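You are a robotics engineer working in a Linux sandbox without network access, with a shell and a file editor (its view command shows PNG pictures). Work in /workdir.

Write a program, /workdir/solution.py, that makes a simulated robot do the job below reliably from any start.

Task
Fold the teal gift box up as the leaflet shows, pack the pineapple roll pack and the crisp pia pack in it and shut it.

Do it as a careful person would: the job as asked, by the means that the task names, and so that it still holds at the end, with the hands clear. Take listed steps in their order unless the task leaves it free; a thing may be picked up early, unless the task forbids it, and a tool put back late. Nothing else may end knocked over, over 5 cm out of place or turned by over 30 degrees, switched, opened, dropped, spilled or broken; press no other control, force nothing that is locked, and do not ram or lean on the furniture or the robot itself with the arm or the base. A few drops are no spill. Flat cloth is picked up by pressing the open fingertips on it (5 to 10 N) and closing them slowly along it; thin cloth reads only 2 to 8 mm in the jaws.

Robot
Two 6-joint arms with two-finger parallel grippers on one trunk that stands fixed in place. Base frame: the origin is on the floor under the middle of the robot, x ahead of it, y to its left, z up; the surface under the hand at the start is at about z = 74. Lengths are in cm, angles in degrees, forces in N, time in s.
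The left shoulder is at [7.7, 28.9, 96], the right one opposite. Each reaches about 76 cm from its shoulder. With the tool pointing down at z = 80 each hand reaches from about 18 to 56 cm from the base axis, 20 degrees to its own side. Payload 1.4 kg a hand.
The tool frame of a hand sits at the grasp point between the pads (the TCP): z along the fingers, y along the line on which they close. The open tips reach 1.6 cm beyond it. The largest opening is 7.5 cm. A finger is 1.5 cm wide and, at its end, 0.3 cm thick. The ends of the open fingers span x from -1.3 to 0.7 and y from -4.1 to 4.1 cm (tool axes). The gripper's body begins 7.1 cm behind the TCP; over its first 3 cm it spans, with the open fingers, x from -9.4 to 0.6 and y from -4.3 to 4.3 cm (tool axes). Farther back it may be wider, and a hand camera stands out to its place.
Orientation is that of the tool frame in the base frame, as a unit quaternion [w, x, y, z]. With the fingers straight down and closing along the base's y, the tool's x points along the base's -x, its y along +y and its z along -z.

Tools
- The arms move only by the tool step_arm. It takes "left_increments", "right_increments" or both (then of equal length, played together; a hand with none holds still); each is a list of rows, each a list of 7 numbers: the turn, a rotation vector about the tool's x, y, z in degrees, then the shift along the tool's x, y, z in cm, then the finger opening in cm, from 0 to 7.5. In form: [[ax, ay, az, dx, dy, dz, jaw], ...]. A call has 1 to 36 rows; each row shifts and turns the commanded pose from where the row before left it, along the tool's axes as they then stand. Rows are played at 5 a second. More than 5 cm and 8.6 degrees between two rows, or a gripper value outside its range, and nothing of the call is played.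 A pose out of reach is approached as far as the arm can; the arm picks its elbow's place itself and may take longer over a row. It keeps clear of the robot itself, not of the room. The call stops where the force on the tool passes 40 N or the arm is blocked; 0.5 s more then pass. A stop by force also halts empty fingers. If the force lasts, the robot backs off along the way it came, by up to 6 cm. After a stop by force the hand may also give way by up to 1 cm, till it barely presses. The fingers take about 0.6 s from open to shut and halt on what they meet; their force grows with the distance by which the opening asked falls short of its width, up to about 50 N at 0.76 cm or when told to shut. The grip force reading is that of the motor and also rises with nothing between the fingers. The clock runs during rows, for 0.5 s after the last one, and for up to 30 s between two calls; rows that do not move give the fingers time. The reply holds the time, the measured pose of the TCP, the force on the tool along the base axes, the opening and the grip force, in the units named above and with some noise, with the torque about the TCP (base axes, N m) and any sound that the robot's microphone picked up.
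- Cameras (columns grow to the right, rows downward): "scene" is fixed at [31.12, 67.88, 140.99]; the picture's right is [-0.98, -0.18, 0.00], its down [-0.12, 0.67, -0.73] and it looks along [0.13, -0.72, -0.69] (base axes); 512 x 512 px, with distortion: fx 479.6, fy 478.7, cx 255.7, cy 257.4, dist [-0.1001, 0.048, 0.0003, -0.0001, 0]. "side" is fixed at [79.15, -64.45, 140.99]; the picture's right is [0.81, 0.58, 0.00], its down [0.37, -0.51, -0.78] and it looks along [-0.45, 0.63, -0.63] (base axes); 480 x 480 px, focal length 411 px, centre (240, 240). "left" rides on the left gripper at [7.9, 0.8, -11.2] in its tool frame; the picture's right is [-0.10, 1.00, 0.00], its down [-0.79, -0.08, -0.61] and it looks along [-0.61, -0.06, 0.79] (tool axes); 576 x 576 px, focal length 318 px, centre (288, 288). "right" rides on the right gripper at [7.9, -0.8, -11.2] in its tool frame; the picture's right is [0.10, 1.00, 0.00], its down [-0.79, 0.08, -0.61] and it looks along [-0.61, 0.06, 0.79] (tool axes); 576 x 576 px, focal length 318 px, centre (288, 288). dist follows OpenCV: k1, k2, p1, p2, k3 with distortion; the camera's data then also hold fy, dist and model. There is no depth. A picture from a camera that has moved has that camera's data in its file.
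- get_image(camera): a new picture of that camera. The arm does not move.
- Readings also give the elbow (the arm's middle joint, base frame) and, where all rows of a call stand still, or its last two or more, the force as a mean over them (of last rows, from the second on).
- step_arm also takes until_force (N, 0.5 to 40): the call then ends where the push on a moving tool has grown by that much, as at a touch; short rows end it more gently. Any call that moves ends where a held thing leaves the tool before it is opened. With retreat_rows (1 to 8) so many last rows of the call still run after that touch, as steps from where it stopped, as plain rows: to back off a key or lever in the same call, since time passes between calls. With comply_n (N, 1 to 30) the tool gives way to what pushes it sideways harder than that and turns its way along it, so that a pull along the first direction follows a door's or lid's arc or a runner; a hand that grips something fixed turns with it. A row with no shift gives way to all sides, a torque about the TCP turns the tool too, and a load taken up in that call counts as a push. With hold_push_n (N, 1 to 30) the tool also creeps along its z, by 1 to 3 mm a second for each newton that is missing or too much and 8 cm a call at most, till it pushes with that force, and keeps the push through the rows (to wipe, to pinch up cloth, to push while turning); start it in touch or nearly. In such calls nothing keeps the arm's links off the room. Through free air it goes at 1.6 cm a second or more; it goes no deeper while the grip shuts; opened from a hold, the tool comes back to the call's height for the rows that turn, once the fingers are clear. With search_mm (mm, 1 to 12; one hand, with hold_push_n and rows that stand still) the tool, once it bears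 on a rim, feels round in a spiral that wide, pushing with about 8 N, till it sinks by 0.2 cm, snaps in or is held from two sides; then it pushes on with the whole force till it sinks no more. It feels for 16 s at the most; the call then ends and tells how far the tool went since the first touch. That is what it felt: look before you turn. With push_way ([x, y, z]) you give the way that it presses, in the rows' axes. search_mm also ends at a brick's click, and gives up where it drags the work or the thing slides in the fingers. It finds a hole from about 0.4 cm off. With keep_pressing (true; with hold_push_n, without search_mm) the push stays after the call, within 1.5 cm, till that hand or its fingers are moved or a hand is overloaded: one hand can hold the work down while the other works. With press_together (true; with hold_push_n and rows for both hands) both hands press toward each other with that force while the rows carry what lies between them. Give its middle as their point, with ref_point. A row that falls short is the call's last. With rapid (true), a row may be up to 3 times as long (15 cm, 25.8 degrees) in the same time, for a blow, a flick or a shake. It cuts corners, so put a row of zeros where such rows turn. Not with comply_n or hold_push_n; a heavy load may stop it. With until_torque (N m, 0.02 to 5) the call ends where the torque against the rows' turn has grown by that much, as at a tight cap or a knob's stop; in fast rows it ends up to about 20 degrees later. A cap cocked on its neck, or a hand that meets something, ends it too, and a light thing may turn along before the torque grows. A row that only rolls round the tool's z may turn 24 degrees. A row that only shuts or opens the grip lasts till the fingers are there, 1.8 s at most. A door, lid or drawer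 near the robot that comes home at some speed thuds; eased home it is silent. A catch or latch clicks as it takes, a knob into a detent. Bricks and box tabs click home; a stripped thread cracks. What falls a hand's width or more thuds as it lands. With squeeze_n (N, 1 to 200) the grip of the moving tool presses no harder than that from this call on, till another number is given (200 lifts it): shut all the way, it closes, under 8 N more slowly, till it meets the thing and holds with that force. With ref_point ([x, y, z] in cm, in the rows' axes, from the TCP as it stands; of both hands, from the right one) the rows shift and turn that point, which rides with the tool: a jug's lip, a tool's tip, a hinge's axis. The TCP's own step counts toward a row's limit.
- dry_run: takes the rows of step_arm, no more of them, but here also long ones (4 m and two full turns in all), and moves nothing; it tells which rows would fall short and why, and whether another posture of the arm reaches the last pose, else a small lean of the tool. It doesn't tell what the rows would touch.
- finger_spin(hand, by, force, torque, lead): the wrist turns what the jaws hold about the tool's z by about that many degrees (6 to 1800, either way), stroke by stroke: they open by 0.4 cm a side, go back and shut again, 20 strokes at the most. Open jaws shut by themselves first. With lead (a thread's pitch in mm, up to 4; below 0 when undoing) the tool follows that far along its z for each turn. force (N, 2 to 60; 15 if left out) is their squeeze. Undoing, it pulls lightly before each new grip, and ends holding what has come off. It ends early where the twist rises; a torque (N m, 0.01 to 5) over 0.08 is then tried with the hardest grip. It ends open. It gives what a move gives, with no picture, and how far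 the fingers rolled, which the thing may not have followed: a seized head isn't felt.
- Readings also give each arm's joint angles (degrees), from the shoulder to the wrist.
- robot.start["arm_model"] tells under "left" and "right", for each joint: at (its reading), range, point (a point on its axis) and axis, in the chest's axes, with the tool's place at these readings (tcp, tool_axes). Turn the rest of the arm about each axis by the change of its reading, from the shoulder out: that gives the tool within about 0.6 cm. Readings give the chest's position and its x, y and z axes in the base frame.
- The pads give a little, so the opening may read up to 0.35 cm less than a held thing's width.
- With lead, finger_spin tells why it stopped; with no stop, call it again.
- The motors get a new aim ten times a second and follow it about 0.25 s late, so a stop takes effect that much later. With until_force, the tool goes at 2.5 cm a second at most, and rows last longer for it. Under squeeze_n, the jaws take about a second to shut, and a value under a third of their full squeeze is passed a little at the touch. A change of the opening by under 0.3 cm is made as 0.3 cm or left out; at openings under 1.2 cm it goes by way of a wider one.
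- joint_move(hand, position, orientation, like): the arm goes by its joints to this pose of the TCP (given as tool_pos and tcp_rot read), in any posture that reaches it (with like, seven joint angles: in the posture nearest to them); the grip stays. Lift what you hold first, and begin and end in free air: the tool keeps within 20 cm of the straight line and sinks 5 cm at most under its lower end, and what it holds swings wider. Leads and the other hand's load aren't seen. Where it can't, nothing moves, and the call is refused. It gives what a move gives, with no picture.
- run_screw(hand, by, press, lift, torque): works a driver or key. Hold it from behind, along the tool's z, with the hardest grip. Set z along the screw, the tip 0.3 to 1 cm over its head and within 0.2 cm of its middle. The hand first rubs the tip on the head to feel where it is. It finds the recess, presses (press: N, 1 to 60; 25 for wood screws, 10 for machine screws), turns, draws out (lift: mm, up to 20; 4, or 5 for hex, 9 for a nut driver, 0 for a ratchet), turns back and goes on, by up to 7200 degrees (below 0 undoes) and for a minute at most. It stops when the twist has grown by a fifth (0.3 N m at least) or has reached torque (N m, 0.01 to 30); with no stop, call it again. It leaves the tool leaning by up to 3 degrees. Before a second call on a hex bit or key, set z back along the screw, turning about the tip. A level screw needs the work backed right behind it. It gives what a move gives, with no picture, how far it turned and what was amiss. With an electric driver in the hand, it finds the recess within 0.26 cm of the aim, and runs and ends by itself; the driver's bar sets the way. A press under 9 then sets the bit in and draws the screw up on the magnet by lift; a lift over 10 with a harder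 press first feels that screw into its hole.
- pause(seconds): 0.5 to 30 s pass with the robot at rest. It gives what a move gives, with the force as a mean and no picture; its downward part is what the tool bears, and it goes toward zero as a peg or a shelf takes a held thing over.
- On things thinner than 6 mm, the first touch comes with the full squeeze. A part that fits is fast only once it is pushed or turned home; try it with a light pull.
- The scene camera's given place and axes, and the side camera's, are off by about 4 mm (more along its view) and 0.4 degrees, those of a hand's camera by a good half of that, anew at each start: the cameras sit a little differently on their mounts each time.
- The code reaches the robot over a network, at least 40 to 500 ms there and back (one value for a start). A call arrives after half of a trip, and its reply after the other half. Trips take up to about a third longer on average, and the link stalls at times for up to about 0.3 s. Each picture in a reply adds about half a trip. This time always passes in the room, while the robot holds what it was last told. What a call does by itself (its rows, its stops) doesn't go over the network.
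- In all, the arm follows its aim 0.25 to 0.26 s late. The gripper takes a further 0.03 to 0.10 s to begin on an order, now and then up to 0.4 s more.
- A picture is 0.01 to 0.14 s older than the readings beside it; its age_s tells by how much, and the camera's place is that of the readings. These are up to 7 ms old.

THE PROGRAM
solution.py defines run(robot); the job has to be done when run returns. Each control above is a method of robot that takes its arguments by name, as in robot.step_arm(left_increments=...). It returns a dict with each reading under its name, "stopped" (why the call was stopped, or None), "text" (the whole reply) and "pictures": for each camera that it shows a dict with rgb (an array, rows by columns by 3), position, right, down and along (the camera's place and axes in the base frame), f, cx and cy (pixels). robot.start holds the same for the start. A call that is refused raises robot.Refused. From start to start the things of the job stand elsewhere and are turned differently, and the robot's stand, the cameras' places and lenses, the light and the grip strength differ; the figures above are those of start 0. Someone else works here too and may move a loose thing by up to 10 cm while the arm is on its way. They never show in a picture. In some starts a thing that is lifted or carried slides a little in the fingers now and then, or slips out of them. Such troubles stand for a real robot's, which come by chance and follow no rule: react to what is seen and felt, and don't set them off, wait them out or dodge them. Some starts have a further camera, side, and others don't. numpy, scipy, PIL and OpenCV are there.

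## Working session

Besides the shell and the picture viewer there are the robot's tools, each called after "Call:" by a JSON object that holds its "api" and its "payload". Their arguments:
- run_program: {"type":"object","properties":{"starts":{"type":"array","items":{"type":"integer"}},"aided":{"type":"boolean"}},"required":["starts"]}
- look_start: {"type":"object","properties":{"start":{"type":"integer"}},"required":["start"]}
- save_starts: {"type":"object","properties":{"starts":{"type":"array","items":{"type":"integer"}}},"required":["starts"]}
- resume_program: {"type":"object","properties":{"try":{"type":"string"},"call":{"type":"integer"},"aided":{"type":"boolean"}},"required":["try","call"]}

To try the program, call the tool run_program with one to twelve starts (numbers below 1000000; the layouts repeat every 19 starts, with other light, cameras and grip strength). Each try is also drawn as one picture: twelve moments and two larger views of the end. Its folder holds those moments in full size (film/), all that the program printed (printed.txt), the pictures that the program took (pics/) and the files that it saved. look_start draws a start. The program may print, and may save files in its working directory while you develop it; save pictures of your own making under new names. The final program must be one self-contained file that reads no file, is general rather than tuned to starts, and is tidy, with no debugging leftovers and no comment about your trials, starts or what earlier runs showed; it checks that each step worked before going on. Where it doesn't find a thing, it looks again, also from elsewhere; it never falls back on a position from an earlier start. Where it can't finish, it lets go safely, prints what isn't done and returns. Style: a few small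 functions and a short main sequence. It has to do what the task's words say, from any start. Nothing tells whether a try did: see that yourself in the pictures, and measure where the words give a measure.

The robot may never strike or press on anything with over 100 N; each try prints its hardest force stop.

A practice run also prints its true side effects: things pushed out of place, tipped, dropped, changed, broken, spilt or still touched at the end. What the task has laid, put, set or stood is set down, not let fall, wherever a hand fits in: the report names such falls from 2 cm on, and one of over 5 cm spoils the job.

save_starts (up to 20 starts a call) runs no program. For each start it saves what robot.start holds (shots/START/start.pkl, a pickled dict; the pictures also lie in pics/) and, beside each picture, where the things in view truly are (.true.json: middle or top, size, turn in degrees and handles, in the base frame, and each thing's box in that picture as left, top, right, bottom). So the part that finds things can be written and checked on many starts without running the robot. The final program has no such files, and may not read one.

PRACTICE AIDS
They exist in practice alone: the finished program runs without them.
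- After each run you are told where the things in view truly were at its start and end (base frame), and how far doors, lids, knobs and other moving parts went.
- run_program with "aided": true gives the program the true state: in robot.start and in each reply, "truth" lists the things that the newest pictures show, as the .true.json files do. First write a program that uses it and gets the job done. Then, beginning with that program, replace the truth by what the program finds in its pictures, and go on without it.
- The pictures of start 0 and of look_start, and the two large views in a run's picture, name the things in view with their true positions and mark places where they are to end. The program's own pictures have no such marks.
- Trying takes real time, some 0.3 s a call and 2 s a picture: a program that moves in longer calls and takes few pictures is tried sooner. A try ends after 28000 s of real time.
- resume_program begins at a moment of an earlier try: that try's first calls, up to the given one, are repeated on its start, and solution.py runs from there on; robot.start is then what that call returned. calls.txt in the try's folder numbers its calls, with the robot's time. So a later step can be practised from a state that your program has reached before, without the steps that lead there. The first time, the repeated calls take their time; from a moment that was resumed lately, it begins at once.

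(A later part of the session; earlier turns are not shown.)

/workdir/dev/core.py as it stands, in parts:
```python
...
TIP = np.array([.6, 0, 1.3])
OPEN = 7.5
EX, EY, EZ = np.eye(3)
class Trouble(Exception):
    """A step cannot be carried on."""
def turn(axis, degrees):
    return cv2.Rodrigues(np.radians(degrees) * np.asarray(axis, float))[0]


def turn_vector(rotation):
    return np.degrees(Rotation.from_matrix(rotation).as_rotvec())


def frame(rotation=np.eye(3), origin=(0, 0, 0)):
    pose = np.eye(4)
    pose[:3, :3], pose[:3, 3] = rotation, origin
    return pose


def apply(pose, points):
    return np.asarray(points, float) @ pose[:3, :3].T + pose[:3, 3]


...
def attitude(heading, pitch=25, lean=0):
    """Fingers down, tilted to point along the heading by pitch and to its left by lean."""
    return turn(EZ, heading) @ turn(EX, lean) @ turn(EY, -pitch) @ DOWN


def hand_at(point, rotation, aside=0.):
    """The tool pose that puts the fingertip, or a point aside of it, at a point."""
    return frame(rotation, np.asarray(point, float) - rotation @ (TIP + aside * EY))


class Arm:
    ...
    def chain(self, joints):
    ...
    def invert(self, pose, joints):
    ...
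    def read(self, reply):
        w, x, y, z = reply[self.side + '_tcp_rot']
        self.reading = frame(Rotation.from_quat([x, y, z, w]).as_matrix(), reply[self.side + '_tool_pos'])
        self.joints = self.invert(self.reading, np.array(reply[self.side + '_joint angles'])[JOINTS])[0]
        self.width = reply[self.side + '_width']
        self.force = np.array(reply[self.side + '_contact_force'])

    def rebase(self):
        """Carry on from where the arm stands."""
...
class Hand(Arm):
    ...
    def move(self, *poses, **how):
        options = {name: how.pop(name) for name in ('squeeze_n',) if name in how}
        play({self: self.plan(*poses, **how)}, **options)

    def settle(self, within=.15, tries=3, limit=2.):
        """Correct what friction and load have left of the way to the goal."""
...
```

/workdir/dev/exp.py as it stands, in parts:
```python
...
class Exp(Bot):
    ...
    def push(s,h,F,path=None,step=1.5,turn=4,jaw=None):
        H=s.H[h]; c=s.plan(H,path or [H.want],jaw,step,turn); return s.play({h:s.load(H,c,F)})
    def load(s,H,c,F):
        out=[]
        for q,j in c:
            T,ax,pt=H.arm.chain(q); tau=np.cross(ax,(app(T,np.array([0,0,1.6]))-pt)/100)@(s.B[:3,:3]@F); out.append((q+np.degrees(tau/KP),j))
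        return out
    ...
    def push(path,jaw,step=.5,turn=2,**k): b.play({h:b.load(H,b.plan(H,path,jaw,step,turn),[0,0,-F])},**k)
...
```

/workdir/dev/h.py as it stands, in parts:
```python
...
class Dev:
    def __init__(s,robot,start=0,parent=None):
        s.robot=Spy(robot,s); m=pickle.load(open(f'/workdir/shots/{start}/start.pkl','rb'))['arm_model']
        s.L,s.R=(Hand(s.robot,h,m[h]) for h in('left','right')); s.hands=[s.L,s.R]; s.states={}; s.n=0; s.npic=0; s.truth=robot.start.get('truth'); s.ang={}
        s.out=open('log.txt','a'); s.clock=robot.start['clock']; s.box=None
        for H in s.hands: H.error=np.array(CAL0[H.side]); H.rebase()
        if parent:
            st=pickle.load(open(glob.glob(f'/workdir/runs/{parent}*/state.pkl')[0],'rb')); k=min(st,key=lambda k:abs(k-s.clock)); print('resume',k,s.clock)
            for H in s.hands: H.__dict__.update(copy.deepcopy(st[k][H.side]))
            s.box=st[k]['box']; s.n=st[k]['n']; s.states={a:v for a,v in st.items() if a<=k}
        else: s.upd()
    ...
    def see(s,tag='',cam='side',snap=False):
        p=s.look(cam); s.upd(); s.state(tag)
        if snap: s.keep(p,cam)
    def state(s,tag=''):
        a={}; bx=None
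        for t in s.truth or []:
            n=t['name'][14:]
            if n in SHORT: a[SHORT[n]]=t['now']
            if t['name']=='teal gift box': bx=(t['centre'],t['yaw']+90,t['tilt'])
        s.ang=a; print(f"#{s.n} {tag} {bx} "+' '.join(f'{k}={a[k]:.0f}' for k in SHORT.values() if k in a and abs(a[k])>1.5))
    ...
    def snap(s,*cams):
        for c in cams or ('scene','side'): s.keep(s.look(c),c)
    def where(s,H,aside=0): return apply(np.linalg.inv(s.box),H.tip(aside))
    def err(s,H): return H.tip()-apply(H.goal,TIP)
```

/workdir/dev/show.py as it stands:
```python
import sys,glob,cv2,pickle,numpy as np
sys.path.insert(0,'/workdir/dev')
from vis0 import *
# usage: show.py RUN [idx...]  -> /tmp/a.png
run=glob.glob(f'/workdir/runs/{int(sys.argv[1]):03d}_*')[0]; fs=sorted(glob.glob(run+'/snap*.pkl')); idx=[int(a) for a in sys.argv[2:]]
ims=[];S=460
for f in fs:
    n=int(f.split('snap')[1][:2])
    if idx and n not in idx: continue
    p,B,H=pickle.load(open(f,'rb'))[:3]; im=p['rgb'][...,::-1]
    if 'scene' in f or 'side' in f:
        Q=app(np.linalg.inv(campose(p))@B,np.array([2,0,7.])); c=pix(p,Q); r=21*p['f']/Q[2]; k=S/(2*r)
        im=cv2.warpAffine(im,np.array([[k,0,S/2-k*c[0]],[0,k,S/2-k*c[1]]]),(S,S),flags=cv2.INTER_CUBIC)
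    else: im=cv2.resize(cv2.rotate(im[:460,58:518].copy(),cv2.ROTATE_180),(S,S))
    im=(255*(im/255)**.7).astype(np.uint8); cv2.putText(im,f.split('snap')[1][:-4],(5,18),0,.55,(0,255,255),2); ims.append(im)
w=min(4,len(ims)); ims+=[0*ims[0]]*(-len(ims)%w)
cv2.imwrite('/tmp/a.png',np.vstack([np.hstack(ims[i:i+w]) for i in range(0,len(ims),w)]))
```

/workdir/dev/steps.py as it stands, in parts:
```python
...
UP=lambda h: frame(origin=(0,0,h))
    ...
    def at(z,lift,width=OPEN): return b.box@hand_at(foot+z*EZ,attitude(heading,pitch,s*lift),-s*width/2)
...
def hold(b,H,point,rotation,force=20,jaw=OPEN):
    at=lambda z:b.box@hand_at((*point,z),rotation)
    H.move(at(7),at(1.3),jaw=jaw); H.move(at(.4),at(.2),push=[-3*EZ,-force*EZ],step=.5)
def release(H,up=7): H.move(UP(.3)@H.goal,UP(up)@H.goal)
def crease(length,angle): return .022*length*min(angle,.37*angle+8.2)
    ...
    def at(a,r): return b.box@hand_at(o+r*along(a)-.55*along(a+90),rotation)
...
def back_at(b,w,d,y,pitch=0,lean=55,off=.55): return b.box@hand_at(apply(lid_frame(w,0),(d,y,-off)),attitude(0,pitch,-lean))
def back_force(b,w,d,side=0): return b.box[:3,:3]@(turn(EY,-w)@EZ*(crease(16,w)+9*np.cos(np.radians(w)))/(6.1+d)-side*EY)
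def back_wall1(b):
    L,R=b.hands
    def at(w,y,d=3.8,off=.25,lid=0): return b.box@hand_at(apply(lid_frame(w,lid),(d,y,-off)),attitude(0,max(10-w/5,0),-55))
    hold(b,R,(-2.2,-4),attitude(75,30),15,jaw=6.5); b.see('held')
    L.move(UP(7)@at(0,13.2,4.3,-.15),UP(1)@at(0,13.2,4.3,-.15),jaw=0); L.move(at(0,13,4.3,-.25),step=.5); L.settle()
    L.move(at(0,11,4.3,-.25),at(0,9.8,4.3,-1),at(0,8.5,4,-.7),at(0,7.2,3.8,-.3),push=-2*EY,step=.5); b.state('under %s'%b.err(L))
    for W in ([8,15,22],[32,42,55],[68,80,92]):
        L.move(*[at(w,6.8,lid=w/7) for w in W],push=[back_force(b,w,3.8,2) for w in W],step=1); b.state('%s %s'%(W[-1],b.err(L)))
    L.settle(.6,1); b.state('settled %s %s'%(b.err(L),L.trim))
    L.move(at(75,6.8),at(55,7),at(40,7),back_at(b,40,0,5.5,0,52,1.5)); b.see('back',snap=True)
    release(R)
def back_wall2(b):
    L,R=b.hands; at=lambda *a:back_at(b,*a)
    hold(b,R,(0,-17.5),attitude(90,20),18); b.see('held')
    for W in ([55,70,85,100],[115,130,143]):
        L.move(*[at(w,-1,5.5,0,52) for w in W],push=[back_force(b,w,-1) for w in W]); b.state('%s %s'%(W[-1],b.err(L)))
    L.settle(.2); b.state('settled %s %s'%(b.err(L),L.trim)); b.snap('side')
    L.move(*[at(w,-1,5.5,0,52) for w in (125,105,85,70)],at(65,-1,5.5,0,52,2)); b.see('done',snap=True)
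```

View /tmp/a.png

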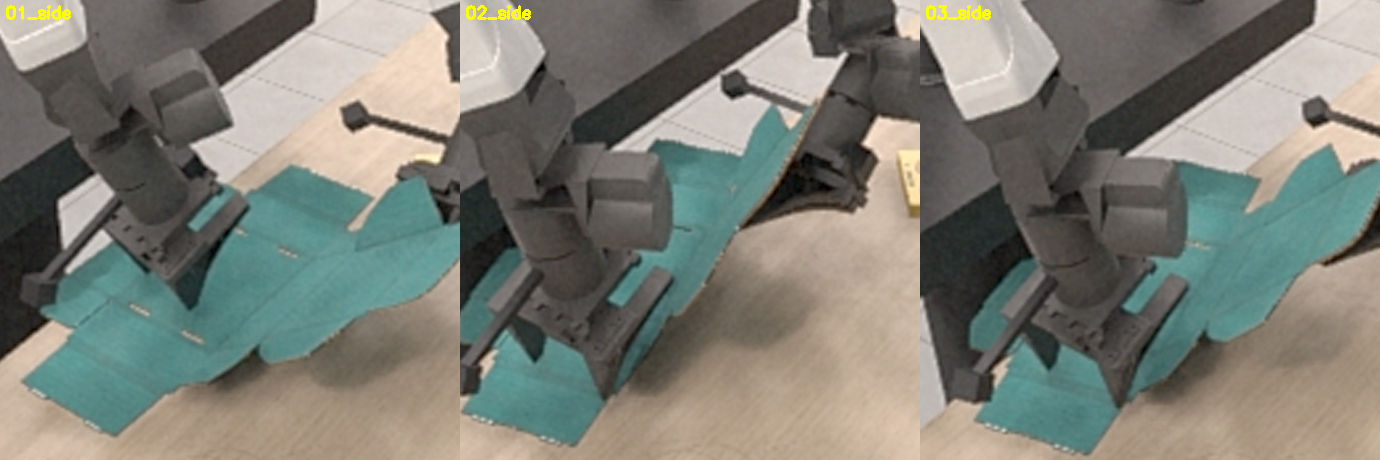

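```bash
cd /workdir
python3 - <<'E'
s=open('dev/steps.py').read()
s=s.replace("L.move(at(75,6.8),at(55,7),at(40,7),back_at(b,40,0,5.5,0,52,1.5)); b.see('back',snap=True)","L.move(at(75,6.8),at(55,7),at(38,7.3),at(36,10,3.8,1),at(36,14,3.8,1)); b.see('back')")
s=s[:s.index('def back_wall2')]
s+='''def back_wall2(b):
    L,R=b.hands; at=lambda *a:back_at(b,*a)
    hold(b,R,(-.5,-18.5),attitude(90,30),16); b.see('held')
    L.move(at(38,3,10,0,55,3),at(38,2.5,4,0,55,3))
    for way in ([(48,2.5,-5),(60,2.2,-10),(72,1.8,-15),(85,1,-15),(100,0,-15)],[(115,-.7,-12),(130,-.8,-8),(143,-.8,-5)]):
        L.move(*[at(w,d,4,p,52) for w,d,p in way],push=[back_force(b,w,d) for w,d,p in way]); b.state('%s %s'%(way[-1][0],b.err(L)))
    L.settle(.2); b.state('settled %s %s'%(b.err(L),L.trim)); b.snap('side')
    L.move(*[at(w,-.5,4,-15,52) for w in (125,105,85,70)],at(65,0,4,-15,52,2.5),at(65,2,14,-15,52,2.5)); b.see('done',snap=True)
'''
open('dev/steps.py','w').write(s)
E
cat > solution.py <<'E'
import sys; sys.path.insert(0,'/workdir/dev')
from h import *; from steps import *
def run(robot):
    b=Dev(robot,parent='029'); L,R=b.hands; b.see()
    back_wall1(b); back_wall2(b)
E
```

```text
(no output)
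```

Call:
{"api": "resume_program", "payload": {"try": "029_start0", "call": 18, "aided": true}}

```text
start 0: the program crashed; ended at 76 s after 27 calls; force stops 0; side effects: gift mailer right inner is still touched; picture: runs/036_start0/film.png
truly, at the start (base frame, cm): teal gift box middle [40.6, -2.6, 74.1], turned -77.0 degrees; pineapple roll pack middle [43.1, 26.3, 74.9], turned -55.0 degrees; teal gift box inside top [41.0, -2.5, 74.3], turned -77.0 degrees; crisp pia pack middle [38.5, -33.0, 74.9], turned 35.0 degrees; teal gift box right front ear middle [34.4, -14.9, 74.1], turned to -0.0 degrees (shut 90.0, open 0.0); teal gift box left front ear middle [29.7, 5.8, 74.1], turned to -0.0 degrees (shut 90.0, open 0.0); teal gift box left wall top middle [37.3, 11.8, 74.1], turned to 0.0 degrees (shut 90.0, open 0.0); teal gift box right outer wall middle [43.1, -13.7, 74.1], turned to -0.0 degrees (shut 90.0, open 0.0); teal gift box left outer wall middle [38.1, 8.5, 74.1], turned to -0.0 degrees (shut 90.0, open 0.0); teal gift box left inner wall middle [36.6, 15.0, 74.1], turned to 0.0 degrees (shut 90.0, open 0.0); teal gift box right wall top middle [43.9, -17.0, 74.1], turned to 0.0 degrees (shut 90.0, open 0.0); teal gift box right inner wall middle [44.6, -20.3, 74.1], turned to 0.0 degrees (shut 90.0, open 0.0); teal gift box front wall middle [31.9, -4.6, 74.1], turned to 0.0 degrees (shut 90.0, open 0.0); teal gift box right back ear middle [51.6, -11.0, 74.1], turned to 0.0 degrees (shut 90.0, open 0.0); teal gift box left back ear middle [46.9, 9.7, 74.1], turned to 0.0 degrees (shut 90.0, open 0.0); teal gift box back wall middle [49.4, -0.6, 74.1], turned to -0.0 degrees (shut 90.0, open 0.0)
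truly, at the end (base frame, cm): teal gift box middle [28.1, -0.5, 74.2], turned -79.0 degrees; pineapple roll pack middle [43.1, 26.3, 74.9], turned -55.0 degrees; teal gift box inside top [28.5, -0.5, 74.3], turned -79.0 degrees; crisp pia pack middle [38.5, -33.0, 74.9], turned 35.0 degrees; teal gift box right inner wall middle [31.7, -18.3, 74.1], turned to 0.2 degrees (shut 90.0, open 0.0); teal gift box right wall top middle [31.0, -15.0, 74.1], turned to -0.2 degrees (shut 90.0, open 0.0); teal gift box right outer wall middle [30.3, -11.7, 74.2], turned to -0.0 degrees (shut 90.0, open 0.0); teal gift box left lid wing middle [40.1, 11.3, 82.9], turned to 25.8 degrees (shut 90.0, open 0.0); teal gift box right front ear middle [21.5, -12.7, 74.2], turned to 1.4 degrees (shut 90.0, open 0.0); teal gift box right back ear middle [38.1, -9.4, 76.1], turned to -0.3 degrees (shut 90.0, open 0.0); teal gift box lid middle [42.5, 2.3, 82.1], turned to 0.8 degrees (shut 90.0, open 0.0); teal gift box tuck flap middle [48.6, 3.6, 87.7], turned to -1.3 degrees (shut 90.0, open 0.0); teal gift box left back ear middle [33.9, 11.4, 76.1], turned to 0.1 degrees (shut 90.0, open 0.0); teal gift box back wall middle [36.1, 1.1, 76.2], turned to 41.6 degrees (shut 90.0, open 0.0); teal gift box right lid wing middle [44.4, -6.9, 82.1], turned to 0.0 degrees (shut 90.0, open 0.0); teal gift box front wall middle [19.4, -2.3, 74.2], turned to -0.0 degrees (shut 90.0, open 0.0)
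truly, parts that move: teal gift box right front ear turns from 90 (shut) to 0 (open) degrees: -0 at the start, -0 to 2.4 on the way, 1.4 at the end; teal gift box left front ear turns from 90 (shut) to 0 (open) degrees: -0 at the start, -0 to -0 on the way, 0 at the end; teal gift box left wall top turns from 90 (shut) to 0 (open) degrees: 0 at the start, 0 to 0 on the way, 0 at the end; teal gift box right outer wall turns from 90 (shut) to 0 (open) degrees: -0 at the start, -0 to 3 on the way, -0 at the end; teal gift box left outer wall turns from 90 (shut) to 0 (open) degrees: -0 at the start, -0.3 to -0 on the way, -0 at the end; teal gift box left inner wall turns from 90 (shut) to 0 (open) degrees: 0 at the start, 0 to 0 on the way, 0 at the end; teal gift box right wall top turns from 90 (shut) to 0 (open) degrees: 0 at the start, -0.2 to 1.1 on the way, -0.2 at the end; teal gift box right inner wall turns from 90 (shut) to 0 (open) degrees: 0 at the start, 0 to 0.8 on the way, 0.2 at the end
4 -1.37] ([32.0, 0.3, 74.1], -1.0, 0) B=50 lid=4 LW=40
#31 92 [ 0.65  0.3  -0.57] ([32.0, 0.3, 74.1], -1.0, 0) B=91 lid=3 LW=26
#32 settled [ 0.48  0.31 -0.24] [ 0.2  -0.34  0.2   0.45 -0.68 -0.  ] ([32.0, 0.3, 74.1], -1.0, 0) B=92 lid=2 LW=26
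#34 back ([32.0, 0.3, 74.1], -1.0, 0) B=41 LW=25
#38 held ([32.0, 0.3, 74.2], -1.0, 0) B=41 LW=25
#40 100 [-0.55 -0.01 -0.43] ([31.0, 0.2, 74.2], 2.0, 0) B=86 LW=26
#41 143 [-0.53  0.73 -1.19] ([28.1, -0.6, 74.2], 11.0, 0) B=76 LW=26
#43 settled [-0.   -0.01 -0.09] [ 0.14 -0.93 -0.6  -0.67 -2.13  1.  ] ([28.1, -0.6, 74.8], 11.0, 3) B=75 RO=2 LW=26
Traceback (most recent call last):
  File "solution.py", line 5, in run
    back_wall1(b); back_wall2(b)
                   ~~~~~~~~~~^^^
  File "/workdir/dev/steps.py", line 65, in back_wall2
    L.move(*[at(w,-.5,4,-15,52) for w in (125,105,85,70)],at(65,0,4,-15,52,2.5),at(65,2,14,-15,52,2.5)); b.see('done',snap=True)
    ~~~~~~^^^^^^^^^^^^^^^^^^^^^^^^^^^^^^^^^^^^^^^^^^^^^^^^^^^^^^^^^^^^^^^^^^^^^^^^^^^^^^^^^^^^^^^^^^^^^
  File "/workdir/dev/core.py", line 167, in move
    play({self: self.plan(*poses, **how)}, **options)
    ~~~~^^^^^^^^^^^^^^^^^^^^^^^^^^^^^^^^^^^^^^^^^^^^^
  File "/workdir/dev/core.py", line 201, in play
    raise Trouble(f"an arm was held up: {reply['stopped'] or reply['text']}")
core.Trouble: an arm was held up: clock: 76.1
left_tool_pos: [45.27, 14.24, 81.85]
left_tcp_rot: [-0.162, 0.045, 0.894, -0.416]
left_contact_force: [-5.6, 0.4, 0.6]
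left_wrist_torque: [-0.07, -0.03, 0.08]
left_width: 0.0
left_gripper_force: 31.9
left_joint angles: [5.4, 74.1, 0.0, 42.8, 86.3, 40.8, -11.0]
left_elbow: [33.31, 27.39, 103.22]
left hand out of reach, approached as far as the arm can: row 10 (row 10: joint 4 at its end (1 is at the shoulder); short by 0.9 cm and 1.0 degrees)
right_tool_pos: [30.95, -17.9, 75.83]
right_tcp_rot: [-0.195, 0.705, -0.66, -0.168]
right_contact_force: [-1.4, -2.5, 21.2]
right_wrist_torque: [0.06, -0.62, -0.03]
right_width: 7.45
right_gripper_force: 0.1
right_joint angles: [17.5, 18.8, 0.0, 142.4, 7.7, 62.1, -73.5]
right_elbow: [15.98, -26.79, 120.99]
left joints allow a turn about the tool's z of: [100.0, -130.0]
chest position: [-0.04, 0.01, 95.99]
chest axes: [[1.0, 0.0, 0.0003], [0.0, 1.0, -0.0001], [-0.0003, 0.0001, 1.0]]
```

```bash
cd /workdir; python3 - <<'E'
s=open('dev/core.py').read()
s=s.replace("        self.force = np.array(reply[self.side + '_contact_force'])\n","        self.force = np.array(reply[self.side + '_contact_force'])\n        self.torque = np.array(reply[self.side + '_wrist_torque'])\n")
s=s.replace("""raise Trouble(f"an arm was held up: {reply['stopped'] or reply['text']}")""","""raise Trouble(reply['stopped'] or next(line for line in reply['text'].split('\\n') if 'short' in line))""")
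open('dev/core.py','w').write(s)
s=open('dev/steps.py').read()
s=s.replace("""def release(""","""def balance(H):
    for i in range(3):
        axis=np.cross(H.goal[:3,1],EZ); axis/=np.linalg.norm(axis); t=H.torque@axis; print('bal',H.force,t)
        if abs(t)<.15 or i==2: break
        H.move(hand_at(apply(H.goal,TIP),turn(axis,2*t)@H.goal[:3,:3]),push=H.push)
def release(""")
s=s.replace("hold(b,R,(-.5,-18.5),attitude(90,30),16); b.see('held')","hold(b,R,(-.5,-18),attitude(90,30),23); balance(R); b.see('held')")
s=s.replace("""([(48,2.5,-5),(60,2.2,-10),(72,1.8,-15),(85,1,-15),(100,0,-15)],[(115,-.7,-12),(130,-.8,-8),(143,-.8,-5)])""","([(48,2.5,4,-5),(60,2.5,4,-8),(72,2.3,3.5,-8),(85,2,2.5,-8),(100,1.3,2,-8)],[(115,.5,2,-8),(130,-.3,2,-5),(143,-.7,2,-5)])")
s=s.replace("L.move(*[at(w,d,4,p,52) for w,d,p in way],push=[back_force(b,w,d) for w,d,p in way])","L.move(*[at(w,d,y,p,52) for w,d,y,p in way],push=[back_force(b,w,d) for w,d,y,p in way])")
s=s.replace("L.move(*[at(w,-.5,4,-15,52) for w in (125,105,85,70)],at(65,0,4,-15,52,2.5),at(65,2,14,-15,52,2.5))","L.move(*[at(w,0,3,-5,52) for w in (125,105,85,70)],at(65,1,4,-5,52,2.5),at(65,2,14,0,52,2.5))")
open('dev/steps.py','w').write(s)
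E
cat > solution.py <<'E'
import sys; sys.path.insert(0,'/workdir/dev')
from h import *; from steps import *
def run(robot):
    b=Dev(robot,parent='036'); L,R=b.hands; b.see()
    back_wall2(b)
E
sed -n '33,37p' runs/036*/calls.txt
```

```text
33 60.7 s step_arm
34 60.8 s get_image
35 62.6 s step_arm
36 64.8 s step_arm
37 66.3 s step_arm
```

Call:
{"api": "resume_program", "payload": {"try": "036_start0", "call": 35, "aided": true}}

```text
start 0: the program ran to its end; ended at 80 s after 15 calls; force stops 0; side effects: gift mailer right inner is still touched; picture: runs/037_start0/film.png
truly, at the start (base frame, cm): teal gift box middle [40.6, -2.6, 74.1], turned -77.0 degrees; pineapple roll pack middle [43.1, 26.3, 74.9], turned -55.0 degrees; teal gift box inside top [41.0, -2.5, 74.3], turned -77.0 degrees; crisp pia pack middle [38.5, -33.0, 74.9], turned 35.0 degrees; teal gift box right front ear middle [34.4, -14.9, 74.1], turned to -0.0 degrees (shut 90.0, open 0.0); teal gift box left front ear middle [29.7, 5.8, 74.1], turned to -0.0 degrees (shut 90.0, open 0.0); teal gift box left wall top middle [37.3, 11.8, 74.1], turned to 0.0 degrees (shut 90.0, open 0.0); teal gift box right outer wall middle [43.1, -13.7, 74.1], turned to -0.0 degrees (shut 90.0, open 0.0); teal gift box left outer wall middle [38.1, 8.5, 74.1], turned to -0.0 degrees (shut 90.0, open 0.0); teal gift box left inner wall middle [36.6, 15.0, 74.1], turned to 0.0 degrees (shut 90.0, open 0.0); teal gift box right wall top middle [43.9, -17.0, 74.1], turned to 0.0 degrees (shut 90.0, open 0.0); teal gift box right inner wall middle [44.6, -20.3, 74.1], turned to 0.0 degrees (shut 90.0, open 0.0); teal gift box front wall middle [31.9, -4.6, 74.1], turned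 to 0.0 degrees (shut 90.0, open 0.0); teal gift box right back ear middle [51.6, -11.0, 74.1], turned to 0.0 degrees (shut 90.0, open 0.0); teal gift box left back ear middle [46.9, 9.7, 74.1], turned to 0.0 degrees (shut 90.0, open 0.0); teal gift box back wall middle [49.4, -0.6, 74.1], turned to -0.0 degrees (shut 90.0, open 0.0)
truly, at the end (base frame, cm): teal gift box middle [27.6, -1.8, 74.2], turned -77.0 degrees; pineapple roll pack middle [43.1, 26.3, 74.9], turned -55.0 degrees; teal gift box inside top [28.0, -1.7, 74.3], turned -77.0 degrees; crisp pia pack middle [38.5, -33.0, 74.9], turned 35.0 degrees; teal gift box right inner wall middle [31.6, -19.5, 74.1], turned to 0.4 degrees (shut 90.0, open 0.0); teal gift box right wall top middle [30.8, -16.2, 74.1], turned to -0.3 degrees (shut 90.0, open 0.0); teal gift box right outer wall middle [30.1, -12.9, 74.2], turned to -0.0 degrees (shut 90.0, open 0.0); teal gift box left lid wing middle [39.5, 10.4, 82.7], turned to 26.1 degrees (shut 90.0, open 0.0); teal gift box right front ear middle [21.3, -14.1, 74.2], turned to 1.3 degrees (shut 90.0, open 0.0); teal gift box right back ear middle [37.9, -10.3, 76.0], turned to -0.9 degrees (shut 90.0, open 0.0); teal gift box left back ear middle [33.1, 10.4, 76.1], turned to 0.1 degrees (shut 90.0, open 0.0); teal gift box lid middle [42.1, 1.5, 81.9], turned to -0.1 degrees (shut 90.0, open 0.0); teal gift box tuck flap middle [48.4, 2.9, 87.3], turned to -1.2 degrees (shut 90.0, open 0.0); teal gift box right lid wing middle [44.3, -7.7, 81.9], turned to 0.0 degrees (shut 90.0, open 0.0); teal gift box back wall middle [35.6, 0.0, 76.2], turned to 40.7 degrees (shut 90.0, open 0.0); teal gift box front wall middle [18.9, -3.8, 74.2], turned to 0.0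 degrees (shut 90.0, open 0.0)
truly, parts that move: teal gift box right front ear turns from 90 (shut) to 0 (open) degrees: -0 at the start, -0 to 3.7 on the way, 1.3 at the end; teal gift box left front ear turns from 90 (shut) to 0 (open) degrees: -0 at the start, -0 to -0 on the way, 0 at the end; teal gift box left wall top turns from 90 (shut) to 0 (open) degrees: 0 at the start, 0 to 0 on the way, -0 at the end; teal gift box right outer wall turns from 90 (shut) to 0 (open) degrees: -0 at the start, -0 to 5.1 on the way, -0 at the end; teal gift box left outer wall turns from 90 (shut) to 0 (open) degrees: -0 at the start, -0 to 0.2 on the way, 0.2 at the end; teal gift box left inner wall turns from 90 (shut) to 0 (open) degrees: 0 at the start, 0 to 0 on the way, -0 at the end; teal gift box right wall top turns from 90 (shut) to 0 (open) degrees: 0 at the start, -0.3 to 3.2 on the way, -0.3 at the end; teal gift box right inner wall turns from 90 (shut) to 0 (open) degrees: 0 at the start, 0 to 1.8 on the way, 0.4 at the end
resume 62.6 62.6
#36  ([32.0, 0.3, 74.1], -1.0, 0) B=41 LW=25
bal [-3.  -1.5 26.9] -0.9091633063348248
bal [ 3.1 -1.4 20.4] 0.5414884719638069
bal [-4.2 -1.5 25.1] -0.8084804405616943
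#41 held ([32.0, 0.3, 74.2], -1.0, 0) B=41 LW=25
#43 100 [4.89 2.45 2.36] ([31.1, 0.0, 76.1], 1.0, 10) B=62 RFe=4 RBe=-3 RO=5 RT=3 RI=2 lid=-14 LW=37
#44 143 [-1.09  0.61 -2.06] ([27.6, -1.8, 74.2], 13.0, 0) B=78 LW=26
#47 settled [ 0.06 -0.16  0.22] [-0.21 -1.33 -0.63 -0.58 -2.1   0.5 ] ([27.6, -1.8, 75.2], 13.0, 5) B=73 RT=2 LW=26
#50 done ([27.6, -1.8, 74.2], 13.0, 0) B=41 LW=26
```

```bash
cd /workdir; ls runs/037*/film; tail -9 runs/037*/log.txt | cut -c1-200
```

```text
00_30s.png
01_38s.png
02_43s.png
03_43s.png
04_51s.png
05_57s.png
06_63s.png
07_68s.png
08_74s.png
09_74s.png
10_80s.png
11_80s.png
39 67.8 [([-4.9, -0.7, 1.1], 0.0, [14.1, 14.5, 5.4], [0.3, 1.3]), ([3.1, -1.4, 20.4], 7.45, [-1.8, -18.4, -0.2], [6.2, 12.0])] ['r']
40 68.7 [([-4.9, -1.5, 0.3], 0.0, [14.1, 14.5, 5.4], [0.3, 1.3]), ([-4.2, -1.5, 25.1], 7.45, [-1.6, -18.6, -0.2], [6.0, 11.9])] ['r']
42 70.6 [([5.8, 5.1, 1.5], 0.0, [15.6, 5.3, 3.7], [1.9, 1.6]), ([-4.6, -0.8, 25.2], 7.45, [-1.6, -18.6, -0.2], [6.0, 11.8])] ['l']
43 72.7 [([9.5, 15.6, 9.8], 0.0, [10.0, 4.5, 9.9], [6.6, 11.9]), ([-3.8, -1.6, 26.8], 7.45, [-1.7, -18.7, -0.2], [5.9, 11.5])] ['l']
44 74.3 [([0.8, 1.1, -0.8], 0.0, [0.8, 2.6, 1.8], [0.5, 2.4]), ([-4.1, -2.3, 25.7], 7.45, [-1.7, -19.3, -0.3], [5.6, 10.4])] ['l']
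45 75.2 [([0.5, -0.2, -2.0], 0.0, [1.7, 2.3, 3.2], [1.7, 1.9]), ([-3.4, -2.8, 25.1], 7.45, [-1.7, -19.3, -0.3], [5.6, 10.4])] ['l']
46 76.2 [([4.4, 0.6, -2.4], 0.0, [1.5, 2.0, 3.9], [1.3, 1.7]), ([-2.9, -2.2, 25.7], 7.45, [-1.7, -19.3, -0.3], [5.6, 10.4])] ['l']
47 77.2 [([-1.6, 1.0, 0.4], 0.0, [1.9, 1.8, 4.1], [0.5, 0.4]), ([-3.6, -2.1, 25.3], 7.45, [-1.7, -19.3, -0.3], [5.6, 10.4])] ['l']
49 79.8 [([4.9, 0.3, -2.2], 0.0, [11.4, 14.4, 6.1], [1.1, 1.5]), ([-4.0, -1.7, 26.3], 7.45, [-1.7, -19.3, -0.3], [5.6, 10.4])] ['l']
```

View /workdir/runs/037_start0/film.png

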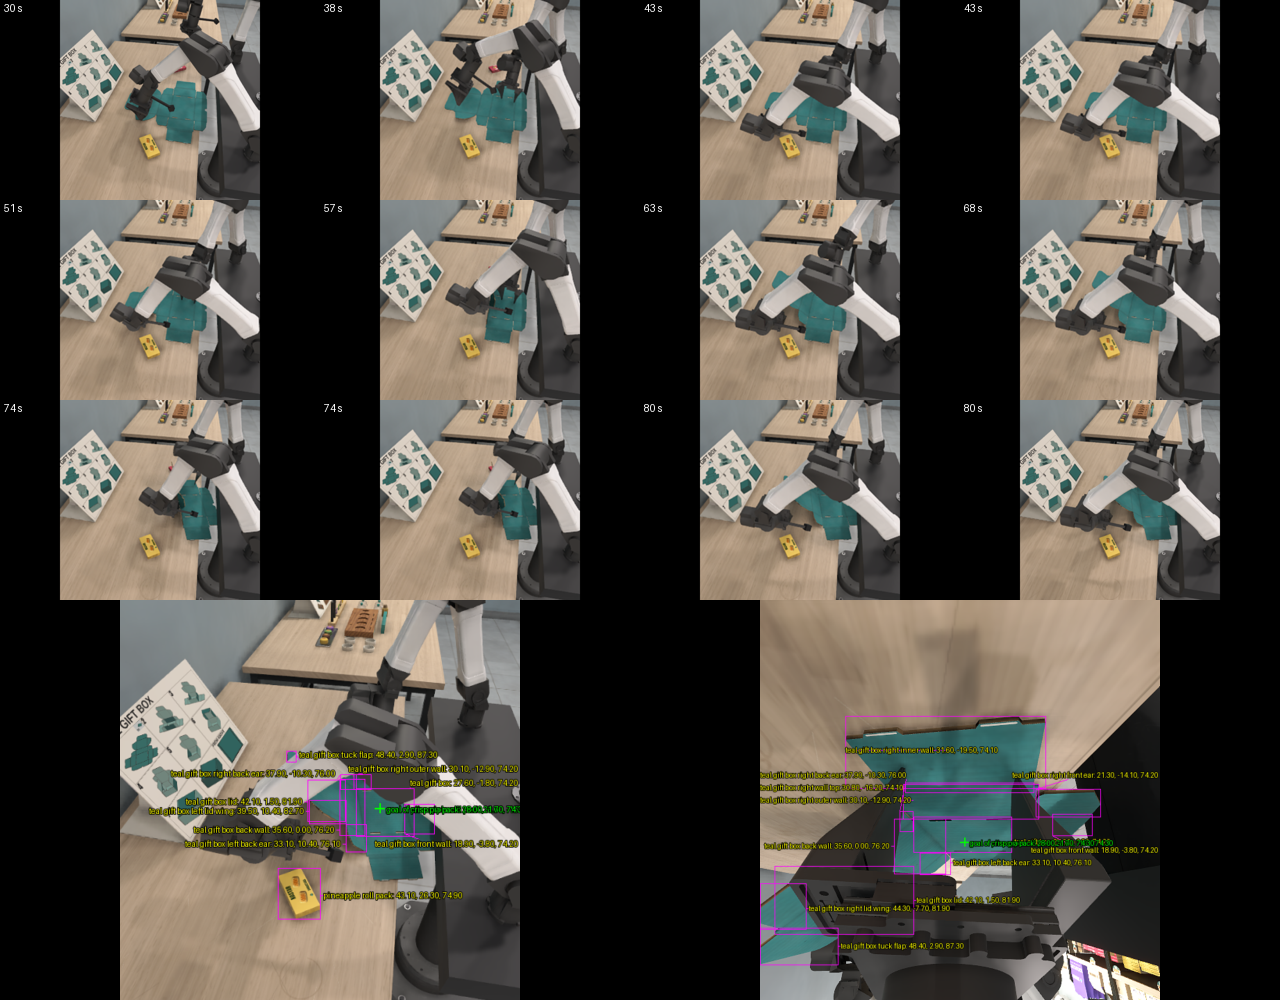

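```bash
cd /workdir
python3 - <<'E'
import pickle
m=pickle.load(open('/workdir/shots/0/start.pkl','rb'))['arm_model']
print(m['left']['range'],m['right']['range'])
s=open('dev/steps.py').read()
s=s[:s.index('def balance')]+s[s.index('def release('):]
s=s[:s.index('def back_wall2')]
s+='''def bulldoze(b,H,goal):
    at=lambda box,x,z:box@hand_at((x,0,z),attitude(0,30))
    H.move(at(b.box,2,7),at(b.box,3,1.5),jaw=OPEN); H.move(at(b.box,4,.8),step=.5); H.settle()
    H.move(at(b.box,6.3,.8),at(goal,6.4,.8),step=1,push=[(0,0,0),(1,0,-.5)]); H.settle(.25,2); b.see('pushed %s'%b.err(H))
    H.move(at(goal,4,1.5),at(goal,1,8))
def back_wall2(b):
    L,R=b.hands; at=lambda *a:back_at(b,*a)
    hold(b,R,(-4,1.5),attitude(78,25,-50),10,jaw=0); b.see('held %s'%b.where(R))
    L.move(at(38,3,14,5,55,3),at(38,2.5,4.8,5,55,3))
    for way in ([(48,2.5,3),(60,2.5,0),(72,2.3,0),(85,2,0),(100,1.3,0)],[(115,.3,0),(130,-.5,0),(143,-.7,0)]):
        L.move(*[at(w,d,4.8,p,52) for w,d,p in way],push=[back_force(b,w,d) for w,d,p in way]); b.state('%s %s'%(way[-1][0],b.err(L))); b.snap('side')
    L.settle(.2); b.state('settled %s %s'%(b.err(L),L.trim)); b.snap('side')
    L.move(*[at(w,0,4.8,0,52) for w in (125,105,85,70)],at(65,1,4.8,0,52,2.5),at(65,2,14,0,52,2.5)); b.see('done',snap=True)
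'''
open('dev/steps.py','w').write(s)
E
cat > solution.py <<'E'
import sys; sys.path.insert(0,'/workdir/dev')
from h import *; from steps import *
def run(robot):
    b=Dev(robot,parent='036'); L,R=b.hands; b.see()
    L.move(UP(5)@frame(origin=(0,6,0))@L.goal)
    bulldoze(b,R,frame(origin=(39,0,74))); back_wall2(b)
E
```

```text
[[-148.0, 173.0], [-88.0, 118.0], [0.0, 0.0], [2.0, 175.0], [-88.0, 88.0], [2.0, 178.0], [-118.0, 118.0]] [[-148.0, 173.0], [-88.0, 118.0], [0.0, 0.0], [2.0, 175.0], [-88.0, 88.0], [2.0, 178.0], [-118.0, 118.0]]
```

Call:
{"api": "resume_program", "payload": {"try": "036_start0", "call": 35, "aided": true}}

```text
start 0: the program crashed; ended at 81 s after 12 calls; force stops 0; side effects: none; picture: runs/038_start0/film.png
truly, at the start (base frame, cm): teal gift box middle [40.6, -2.6, 74.1], turned -77.0 degrees; pineapple roll pack middle [43.1, 26.3, 74.9], turned -55.0 degrees; teal gift box inside top [41.0, -2.5, 74.3], turned -77.0 degrees; crisp pia pack middle [38.5, -33.0, 74.9], turned 35.0 degrees; teal gift box right front ear middle [34.4, -14.9, 74.1], turned to -0.0 degrees (shut 90.0, open 0.0); teal gift box left front ear middle [29.7, 5.8, 74.1], turned to -0.0 degrees (shut 90.0, open 0.0); teal gift box left wall top middle [37.3, 11.8, 74.1], turned to 0.0 degrees (shut 90.0, open 0.0); teal gift box right outer wall middle [43.1, -13.7, 74.1], turned to -0.0 degrees (shut 90.0, open 0.0); teal gift box left outer wall middle [38.1, 8.5, 74.1], turned to -0.0 degrees (shut 90.0, open 0.0); teal gift box left inner wall middle [36.6, 15.0, 74.1], turned to 0.0 degrees (shut 90.0, open 0.0); teal gift box right wall top middle [43.9, -17.0, 74.1], turned to 0.0 degrees (shut 90.0, open 0.0); teal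 gift box right inner wall middle [44.6, -20.3, 74.1], turned to 0.0 degrees (shut 90.0, open 0.0); teal gift box front wall middle [31.9, -4.6, 74.1], turned to 0.0 degrees (shut 90.0, open 0.0); teal gift box right back ear middle [51.6, -11.0, 74.1], turned to 0.0 degrees (shut 90.0, open 0.0); teal gift box left back ear middle [46.9, 9.7, 74.1], turned to 0.0 degrees (shut 90.0, open 0.0); teal gift box back wall middle [49.4, -0.6, 74.1], turned to -0.0 degrees (shut 90.0, open 0.0)
truly, at the end (base frame, cm): teal gift box middle [37.4, -0.2, 74.2], turned -92.0 degrees; pineapple roll pack middle [43.2, 26.3, 74.9], turned -54.0 degrees; teal gift box inside top [37.8, -0.2, 74.3], turned -92.0 degrees; crisp pia pack middle [38.5, -33.0, 74.9], turned 35.0 degrees; teal gift box front wall middle [28.4, 0.1, 74.2], turned to 0.1 degrees (shut 90.0, open 0.0); teal gift box left outer wall middle [37.7, 11.2, 74.2], turned to 0.5 degrees (shut 90.0, open 0.0); teal gift box left front ear middle [28.8, 10.7, 74.2], turned to -0.0 degrees (shut 90.0, open 0.0); teal gift box back wall middle [45.8, -0.4, 75.9], turned to 34.9 degrees (shut 90.0, open 0.0); teal gift box right outer wall middle [37.0, -11.6, 74.2], turned to 0.4 degrees (shut 90.0, open 0.0); teal gift box left wall top middle [37.8, 14.6, 74.2], turned to -0.0 degrees (shut 90.0, open 0.0); teal gift box right front ear middle [28.3, -10.5, 74.2], turned to -0.0 degrees (shut 90.0, open 0.0); teal gift box left back ear middle [45.9, 10.2, 75.8], turned to 0.1 degrees (shut 90.0, open 0.0); teal gift box left lid wing middle [52.8, 8.7, 81.8], turned to 25.2 degrees (shut 90.0, open 0.0); teal gift box left inner wall middle [37.9, 17.9, 74.2], turned to -0.0 degrees (shut 90.0, open 0.0);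 teal gift box right back ear middle [45.4, -11.0, 75.8], turned to 0.0 degrees (shut 90.0, open 0.0); teal gift box right wall top middle [37.0, -14.9, 74.2], turned to -0.0 degrees (shut 90.0, open 0.0)
truly, parts that move: teal gift box right front ear turns from 90 (shut) to 0 (open) degrees: -0 at the start, -0 to -0 on the way, -0 at the end; teal gift box left front ear turns from 90 (shut) to 0 (open) degrees: -0 at the start, -0 to -0 on the way, -0 at the end; teal gift box left wall top turns from 90 (shut) to 0 (open) degrees: 0 at the start, 0 to 0 on the way, -0 at the end; teal gift box right outer wall turns from 90 (shut) to 0 (open) degrees: -0 at the start, -0 to 0.4 on the way, 0.4 at the end; teal gift box left outer wall turns from 90 (shut) to 0 (open) degrees: -0 at the start, -0 to 0.5 on the way, 0.5 at the end; teal gift box left inner wall turns from 90 (shut) to 0 (open) degrees: 0 at the start, 0 to 0 on the way, -0 at the end; teal gift box right wall top turns from 90 (shut) to 0 (open) degrees: 0 at the start, 0 to 0 on the way, -0 at the end; teal gift box right inner wall turns from 90 (shut) to 0 (open) degrees: 0 at the start, 0 to 0 on the way, 0 at the end
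resume 62.6 62.6
#36  ([32.0, 0.3, 74.1], -1.0, 0) B=41 LW=25
#44 pushed [-0.02 -0.24 -0.09] ([39.2, -0.2, 75.0], 2.0, 8) B=37 LW=25
Traceback (most recent call last):
  File "solution.py", line 6, in run
    bulldoze(b,R,frame(origin=(39,0,74))); back_wall2(b)
                                           ~~~~~~~~~~^^^
  File "/workdir/dev/steps.py", line 65, in back_wall2
    hold(b,R,(-4,1.5),attitude(78,25,-50),10,jaw=0); b.see('held %s'%b.where(R))
    ~~~~^^^^^^^^^^^^^^^^^^^^^^^^^^^^^^^^^^^^^^^^^^^
  File "/workdir/dev/steps.py", line 27, in hold
    H.move(at(7),at(1.3),jaw=jaw); H.move(at(.4),at(.2),push=[-3*EZ,-force*EZ],step=.5)
                                   ~~~~~~^^^^^^^^^^^^^^^^^^^^^^^^^^^^^^^^^^^^^^^^^^^^^^
  File "/workdir/dev/core.py", line 168, in move
    play({self: self.plan(*poses, **how)}, **options)
    ~~~~^^^^^^^^^^^^^^^^^^^^^^^^^^^^^^^^^^^^^^^^^^^^^
  File "/workdir/dev/core.py", line 202, in play
    raise Trouble(reply['stopped'] or next(line for line in reply['text'].split('\n') if 'short' in line))
core.Trouble: right hand out of reach, approached as far as the arm can: row 2 (row 2: the arm would meet the robot's body; short by 1.3 cm and 2.0 degrees)
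```

```bash
cd /workdir
python3 - <<'E'
s=open('dev/steps.py').read()
s=s.replace("hold(b,R,(-4,1.5),attitude(78,25,-50),10,jaw=0)","hold(b,R,(-3.3,-4.5),attitude(0,25,55),13,jaw=0)")
open('dev/steps.py','w').write(s)
E
cat > solution.py <<'E'
import sys; sys.path.insert(0,'/workdir/dev')
from h import *; from steps import *
def run(robot):
    b=Dev(robot,parent='036'); L,R=b.hands; b.see()
    back_wall2(b)
E
```

```text
(no output)
```

Call:
{"api": "resume_program", "payload": {"try": "036_start0", "call": 35, "aided": true}}

```text
start 0: the program crashed; ended at 65 s after 2 calls; force stops 0; side effects: none; picture: runs/039_start0/film.png
truly, at the start (base frame, cm): teal gift box middle [40.6, -2.6, 74.1], turned -77.0 degrees; pineapple roll pack middle [43.1, 26.3, 74.9], turned -55.0 degrees; teal gift box inside top [41.0, -2.5, 74.3], turned -77.0 degrees; crisp pia pack middle [38.5, -33.0, 74.9], turned 35.0 degrees; teal gift box right front ear middle [34.4, -14.9, 74.1], turned to -0.0 degrees (shut 90.0, open 0.0); teal gift box left front ear middle [29.7, 5.8, 74.1], turned to -0.0 degrees (shut 90.0, open 0.0); teal gift box left wall top middle [37.3, 11.8, 74.1], turned to 0.0 degrees (shut 90.0, open 0.0); teal gift box right outer wall middle [43.1, -13.7, 74.1], turned to -0.0 degrees (shut 90.0, open 0.0); teal gift box left outer wall middle [38.1, 8.5, 74.1], turned to -0.0 degrees (shut 90.0, open 0.0); teal gift box left inner wall middle [36.6, 15.0, 74.1], turned to 0.0 degrees (shut 90.0, open 0.0); teal gift box right wall top middle [43.9, -17.0, 74.1], turned to 0.0 degrees (shut 90.0, open 0.0); teal gift box right inner wall middle [44.6, -20.3, 74.1], turned to 0.0 degrees (shut 90.0, open 0.0); teal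 gift box front wall middle [31.9, -4.6, 74.1], turned to 0.0 degrees (shut 90.0, open 0.0); teal gift box right back ear middle [51.6, -11.0, 74.1], turned to 0.0 degrees (shut 90.0, open 0.0); teal gift box left back ear middle [46.9, 9.7, 74.1], turned to 0.0 degrees (shut 90.0, open 0.0); teal gift box back wall middle [49.4, -0.6, 74.1], turned to -0.0 degrees (shut 90.0, open 0.0)
truly, at the end (base frame, cm): teal gift box middle [32.0, 0.3, 74.1], turned -91.0 degrees; pineapple roll pack middle [43.1, 26.3, 74.9], turned -55.0 degrees; teal gift box inside top [32.4, 0.3, 74.3], turned -91.0 degrees; crisp pia pack middle [38.5, -33.0, 74.9], turned 35.0 degrees; teal gift box left lid wing middle [46.4, 9.3, 82.7], turned to 25.2 degrees (shut 90.0, open 0.0); teal gift box left back ear middle [40.3, 10.8, 76.1], turned to 0.1 degrees (shut 90.0, open 0.0); teal gift box right outer wall middle [31.8, -11.1, 74.2], turned to 0.0 degrees (shut 90.0, open 0.0); teal gift box front wall middle [23.1, 0.5, 74.2], turned to 0.0 degrees (shut 90.0, open 0.0); teal gift box right front ear middle [23.0, -10.1, 74.2], turned to 0.0 degrees (shut 90.0, open 0.0); teal gift box right wall top middle [31.7, -14.5, 74.2], turned to 0.0 degrees (shut 90.0, open 0.0); teal gift box back wall middle [40.2, 0.2, 76.1], turned to 40.6 degrees (shut 90.0, open 0.0); teal gift box right back ear middle [39.9, -10.4, 76.0], turned to 0.0 degrees (shut 90.0, open 0.0); teal gift box right inner wall middle [31.7, -17.8, 74.2], turned to 0.0 degrees (shut 90.0, open 0.0); teal gift box lid middle [46.8, 0.1, 81.9], turned to 0.7 degrees (shut 90.0, open 0.0); teal gift box left wall top middle [32.2, 15.1, 74.2], turned to 0.0 degrees (shut 90.0, open 0.0); teal gift box left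 inner wall middle [32.3, 18.4, 74.2], turned to 0.0 degrees (shut 90.0, open 0.0)
truly, parts that move: teal gift box right front ear turns from 90 (shut) to 0 (open) degrees: -0 at the start, -0 to -0 on the way, 0 at the end; teal gift box left front ear turns from 90 (shut) to 0 (open) degrees: -0 at the start, -0 to -0 on the way, -0 at the end; teal gift box left wall top turns from 90 (shut) to 0 (open) degrees: 0 at the start, 0 to 0 on the way, 0 at the end; teal gift box right outer wall turns from 90 (shut) to 0 (open) degrees: -0 at the start, -0 to -0 on the way, 0 at the end; teal gift box left outer wall turns from 90 (shut) to 0 (open) degrees: -0 at the start, -0 to -0 on the way, -0 at the end; teal gift box left inner wall turns from 90 (shut) to 0 (open) degrees: 0 at the start, 0 to 0 on the way, 0 at the end; teal gift box right wall top turns from 90 (shut) to 0 (open) degrees: 0 at the start, 0 to 0 on the way, 0 at the end; teal gift box right inner wall turns from 90 (shut) to 0 (open) degrees: 0 at the start, 0 to 0 on the way, 0 at the end
resume 62.6 62.6
#36  ([32.0, 0.3, 74.1], -1.0, 0) B=41 LW=25
Traceback (most recent call last):
  File "solution.py", line 5, in run
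    back_wall2(b)
    ~~~~~~~~~~^^^
  File "/workdir/dev/steps.py", line 65, in back_wall2
    hold(b,R,(-3.3,-4.5),attitude(0,25,55),13,jaw=0); b.see('held %s'%b.where(R))
    ~~~~^^^^^^^^^^^^^^^^^^^^^^^^^^^^^^^^^^^^^^^^^^^^
  File "/workdir/dev/steps.py", line 27, in hold
    H.move(at(7),at(1.3),jaw=jaw); H.move(at(.4),at(.2),push=[-3*EZ,-force*EZ],step=.5)
    ~~~~~~^^^^^^^^^^^^^^^^^^^^^^^
  File "/workdir/dev/core.py", line 168, in move
    play({self: self.plan(*poses, **how)}, **options)
    ~~~~^^^^^^^^^^^^^^^^^^^^^^^^^^^^^^^^^^^^^^^^^^^^^
  File "/workdir/dev/core.py", line 202, in play
    raise Trouble(reply['stopped'] or next(line for line in reply['text'].split('\n') if 'short' in line))
core.Trouble: right hand out of reach, approached as far as the arm can: row 11 (row 11: the arm would meet the robot's body; short by 0.4 cm and 7.0 degrees)
```

```bash
cd /workdir; python3 dev/show.py 39; cat runs/039*/log.txt | cut -c1-200
```

```text
37 65.5 [([-5.1, -1.2, 1.2], 0.0, [14.1, 14.5, 5.4], [0.3, 1.3]), ([0.5, -0.1, 1.8], 0.0, [-3.3, -4.3, 6.8], [5.9, 29.8])] ['r']Traceback (most recent call last):
  File "/workdir/dev/show.py", line 16, in <module>
    w=min(4,len(ims)); ims+=[0*ims[0]]*(-len(ims)%w)
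                               ~~~^^^
IndexError: list index out of range
```

View /tmp/a.png

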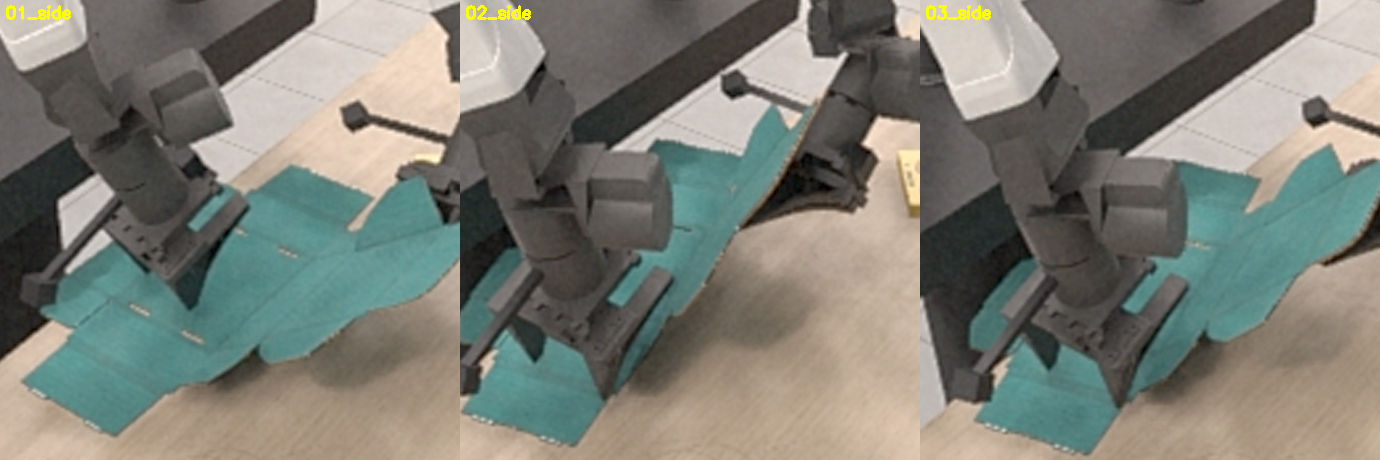

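```bash
cd /workdir; cat > solution.py <<'E'
import sys; sys.path.insert(0,'/workdir/dev')
from h import *; from steps import *
def run(robot):
    b=Dev(robot); L,R=b.hands
    L.move(frame(attitude(-20,10),(30,42,100)),step=4); R.move(frame(attitude(0,10),(38,-12,88)),step=4)
    rng=np.random.default_rng(0); out=[]
    while len(out)<450:
        T=hand_at((rng.uniform(20,38),rng.uniform(-18,8),rng.uniform(74,80)),attitude(rng.uniform(-70,110),rng.uniform(-10,50),rng.uniform(-60,60)))
        q,miss=R.invert(T,R.aim)
        if miss>.05 or (q>R.high-3).any() or (q<R.low+3).any(): continue
        P=R.chain(q)[2]; cam=apply(T,(7.9,-.8,-11.2))
        if min(P[3][0],P[4][0],cam[0])>26: continue
        S=R.sent; row=[*turn_vector(S[:3,:3].T@T[:3,:3]),*((T[:3,3]-S[:3,3])@S[:3,:3]),7.5]
        try: t=robot.dry_run(right_increments=[[float(x) for x in row]])['text']
        except robot.Refused as e: t='REF '+str(e)
        out.append((T,q,P,t))
    pickle.dump(out,open('dry.pkl','wb'))
E
```

```text
(no output)
```

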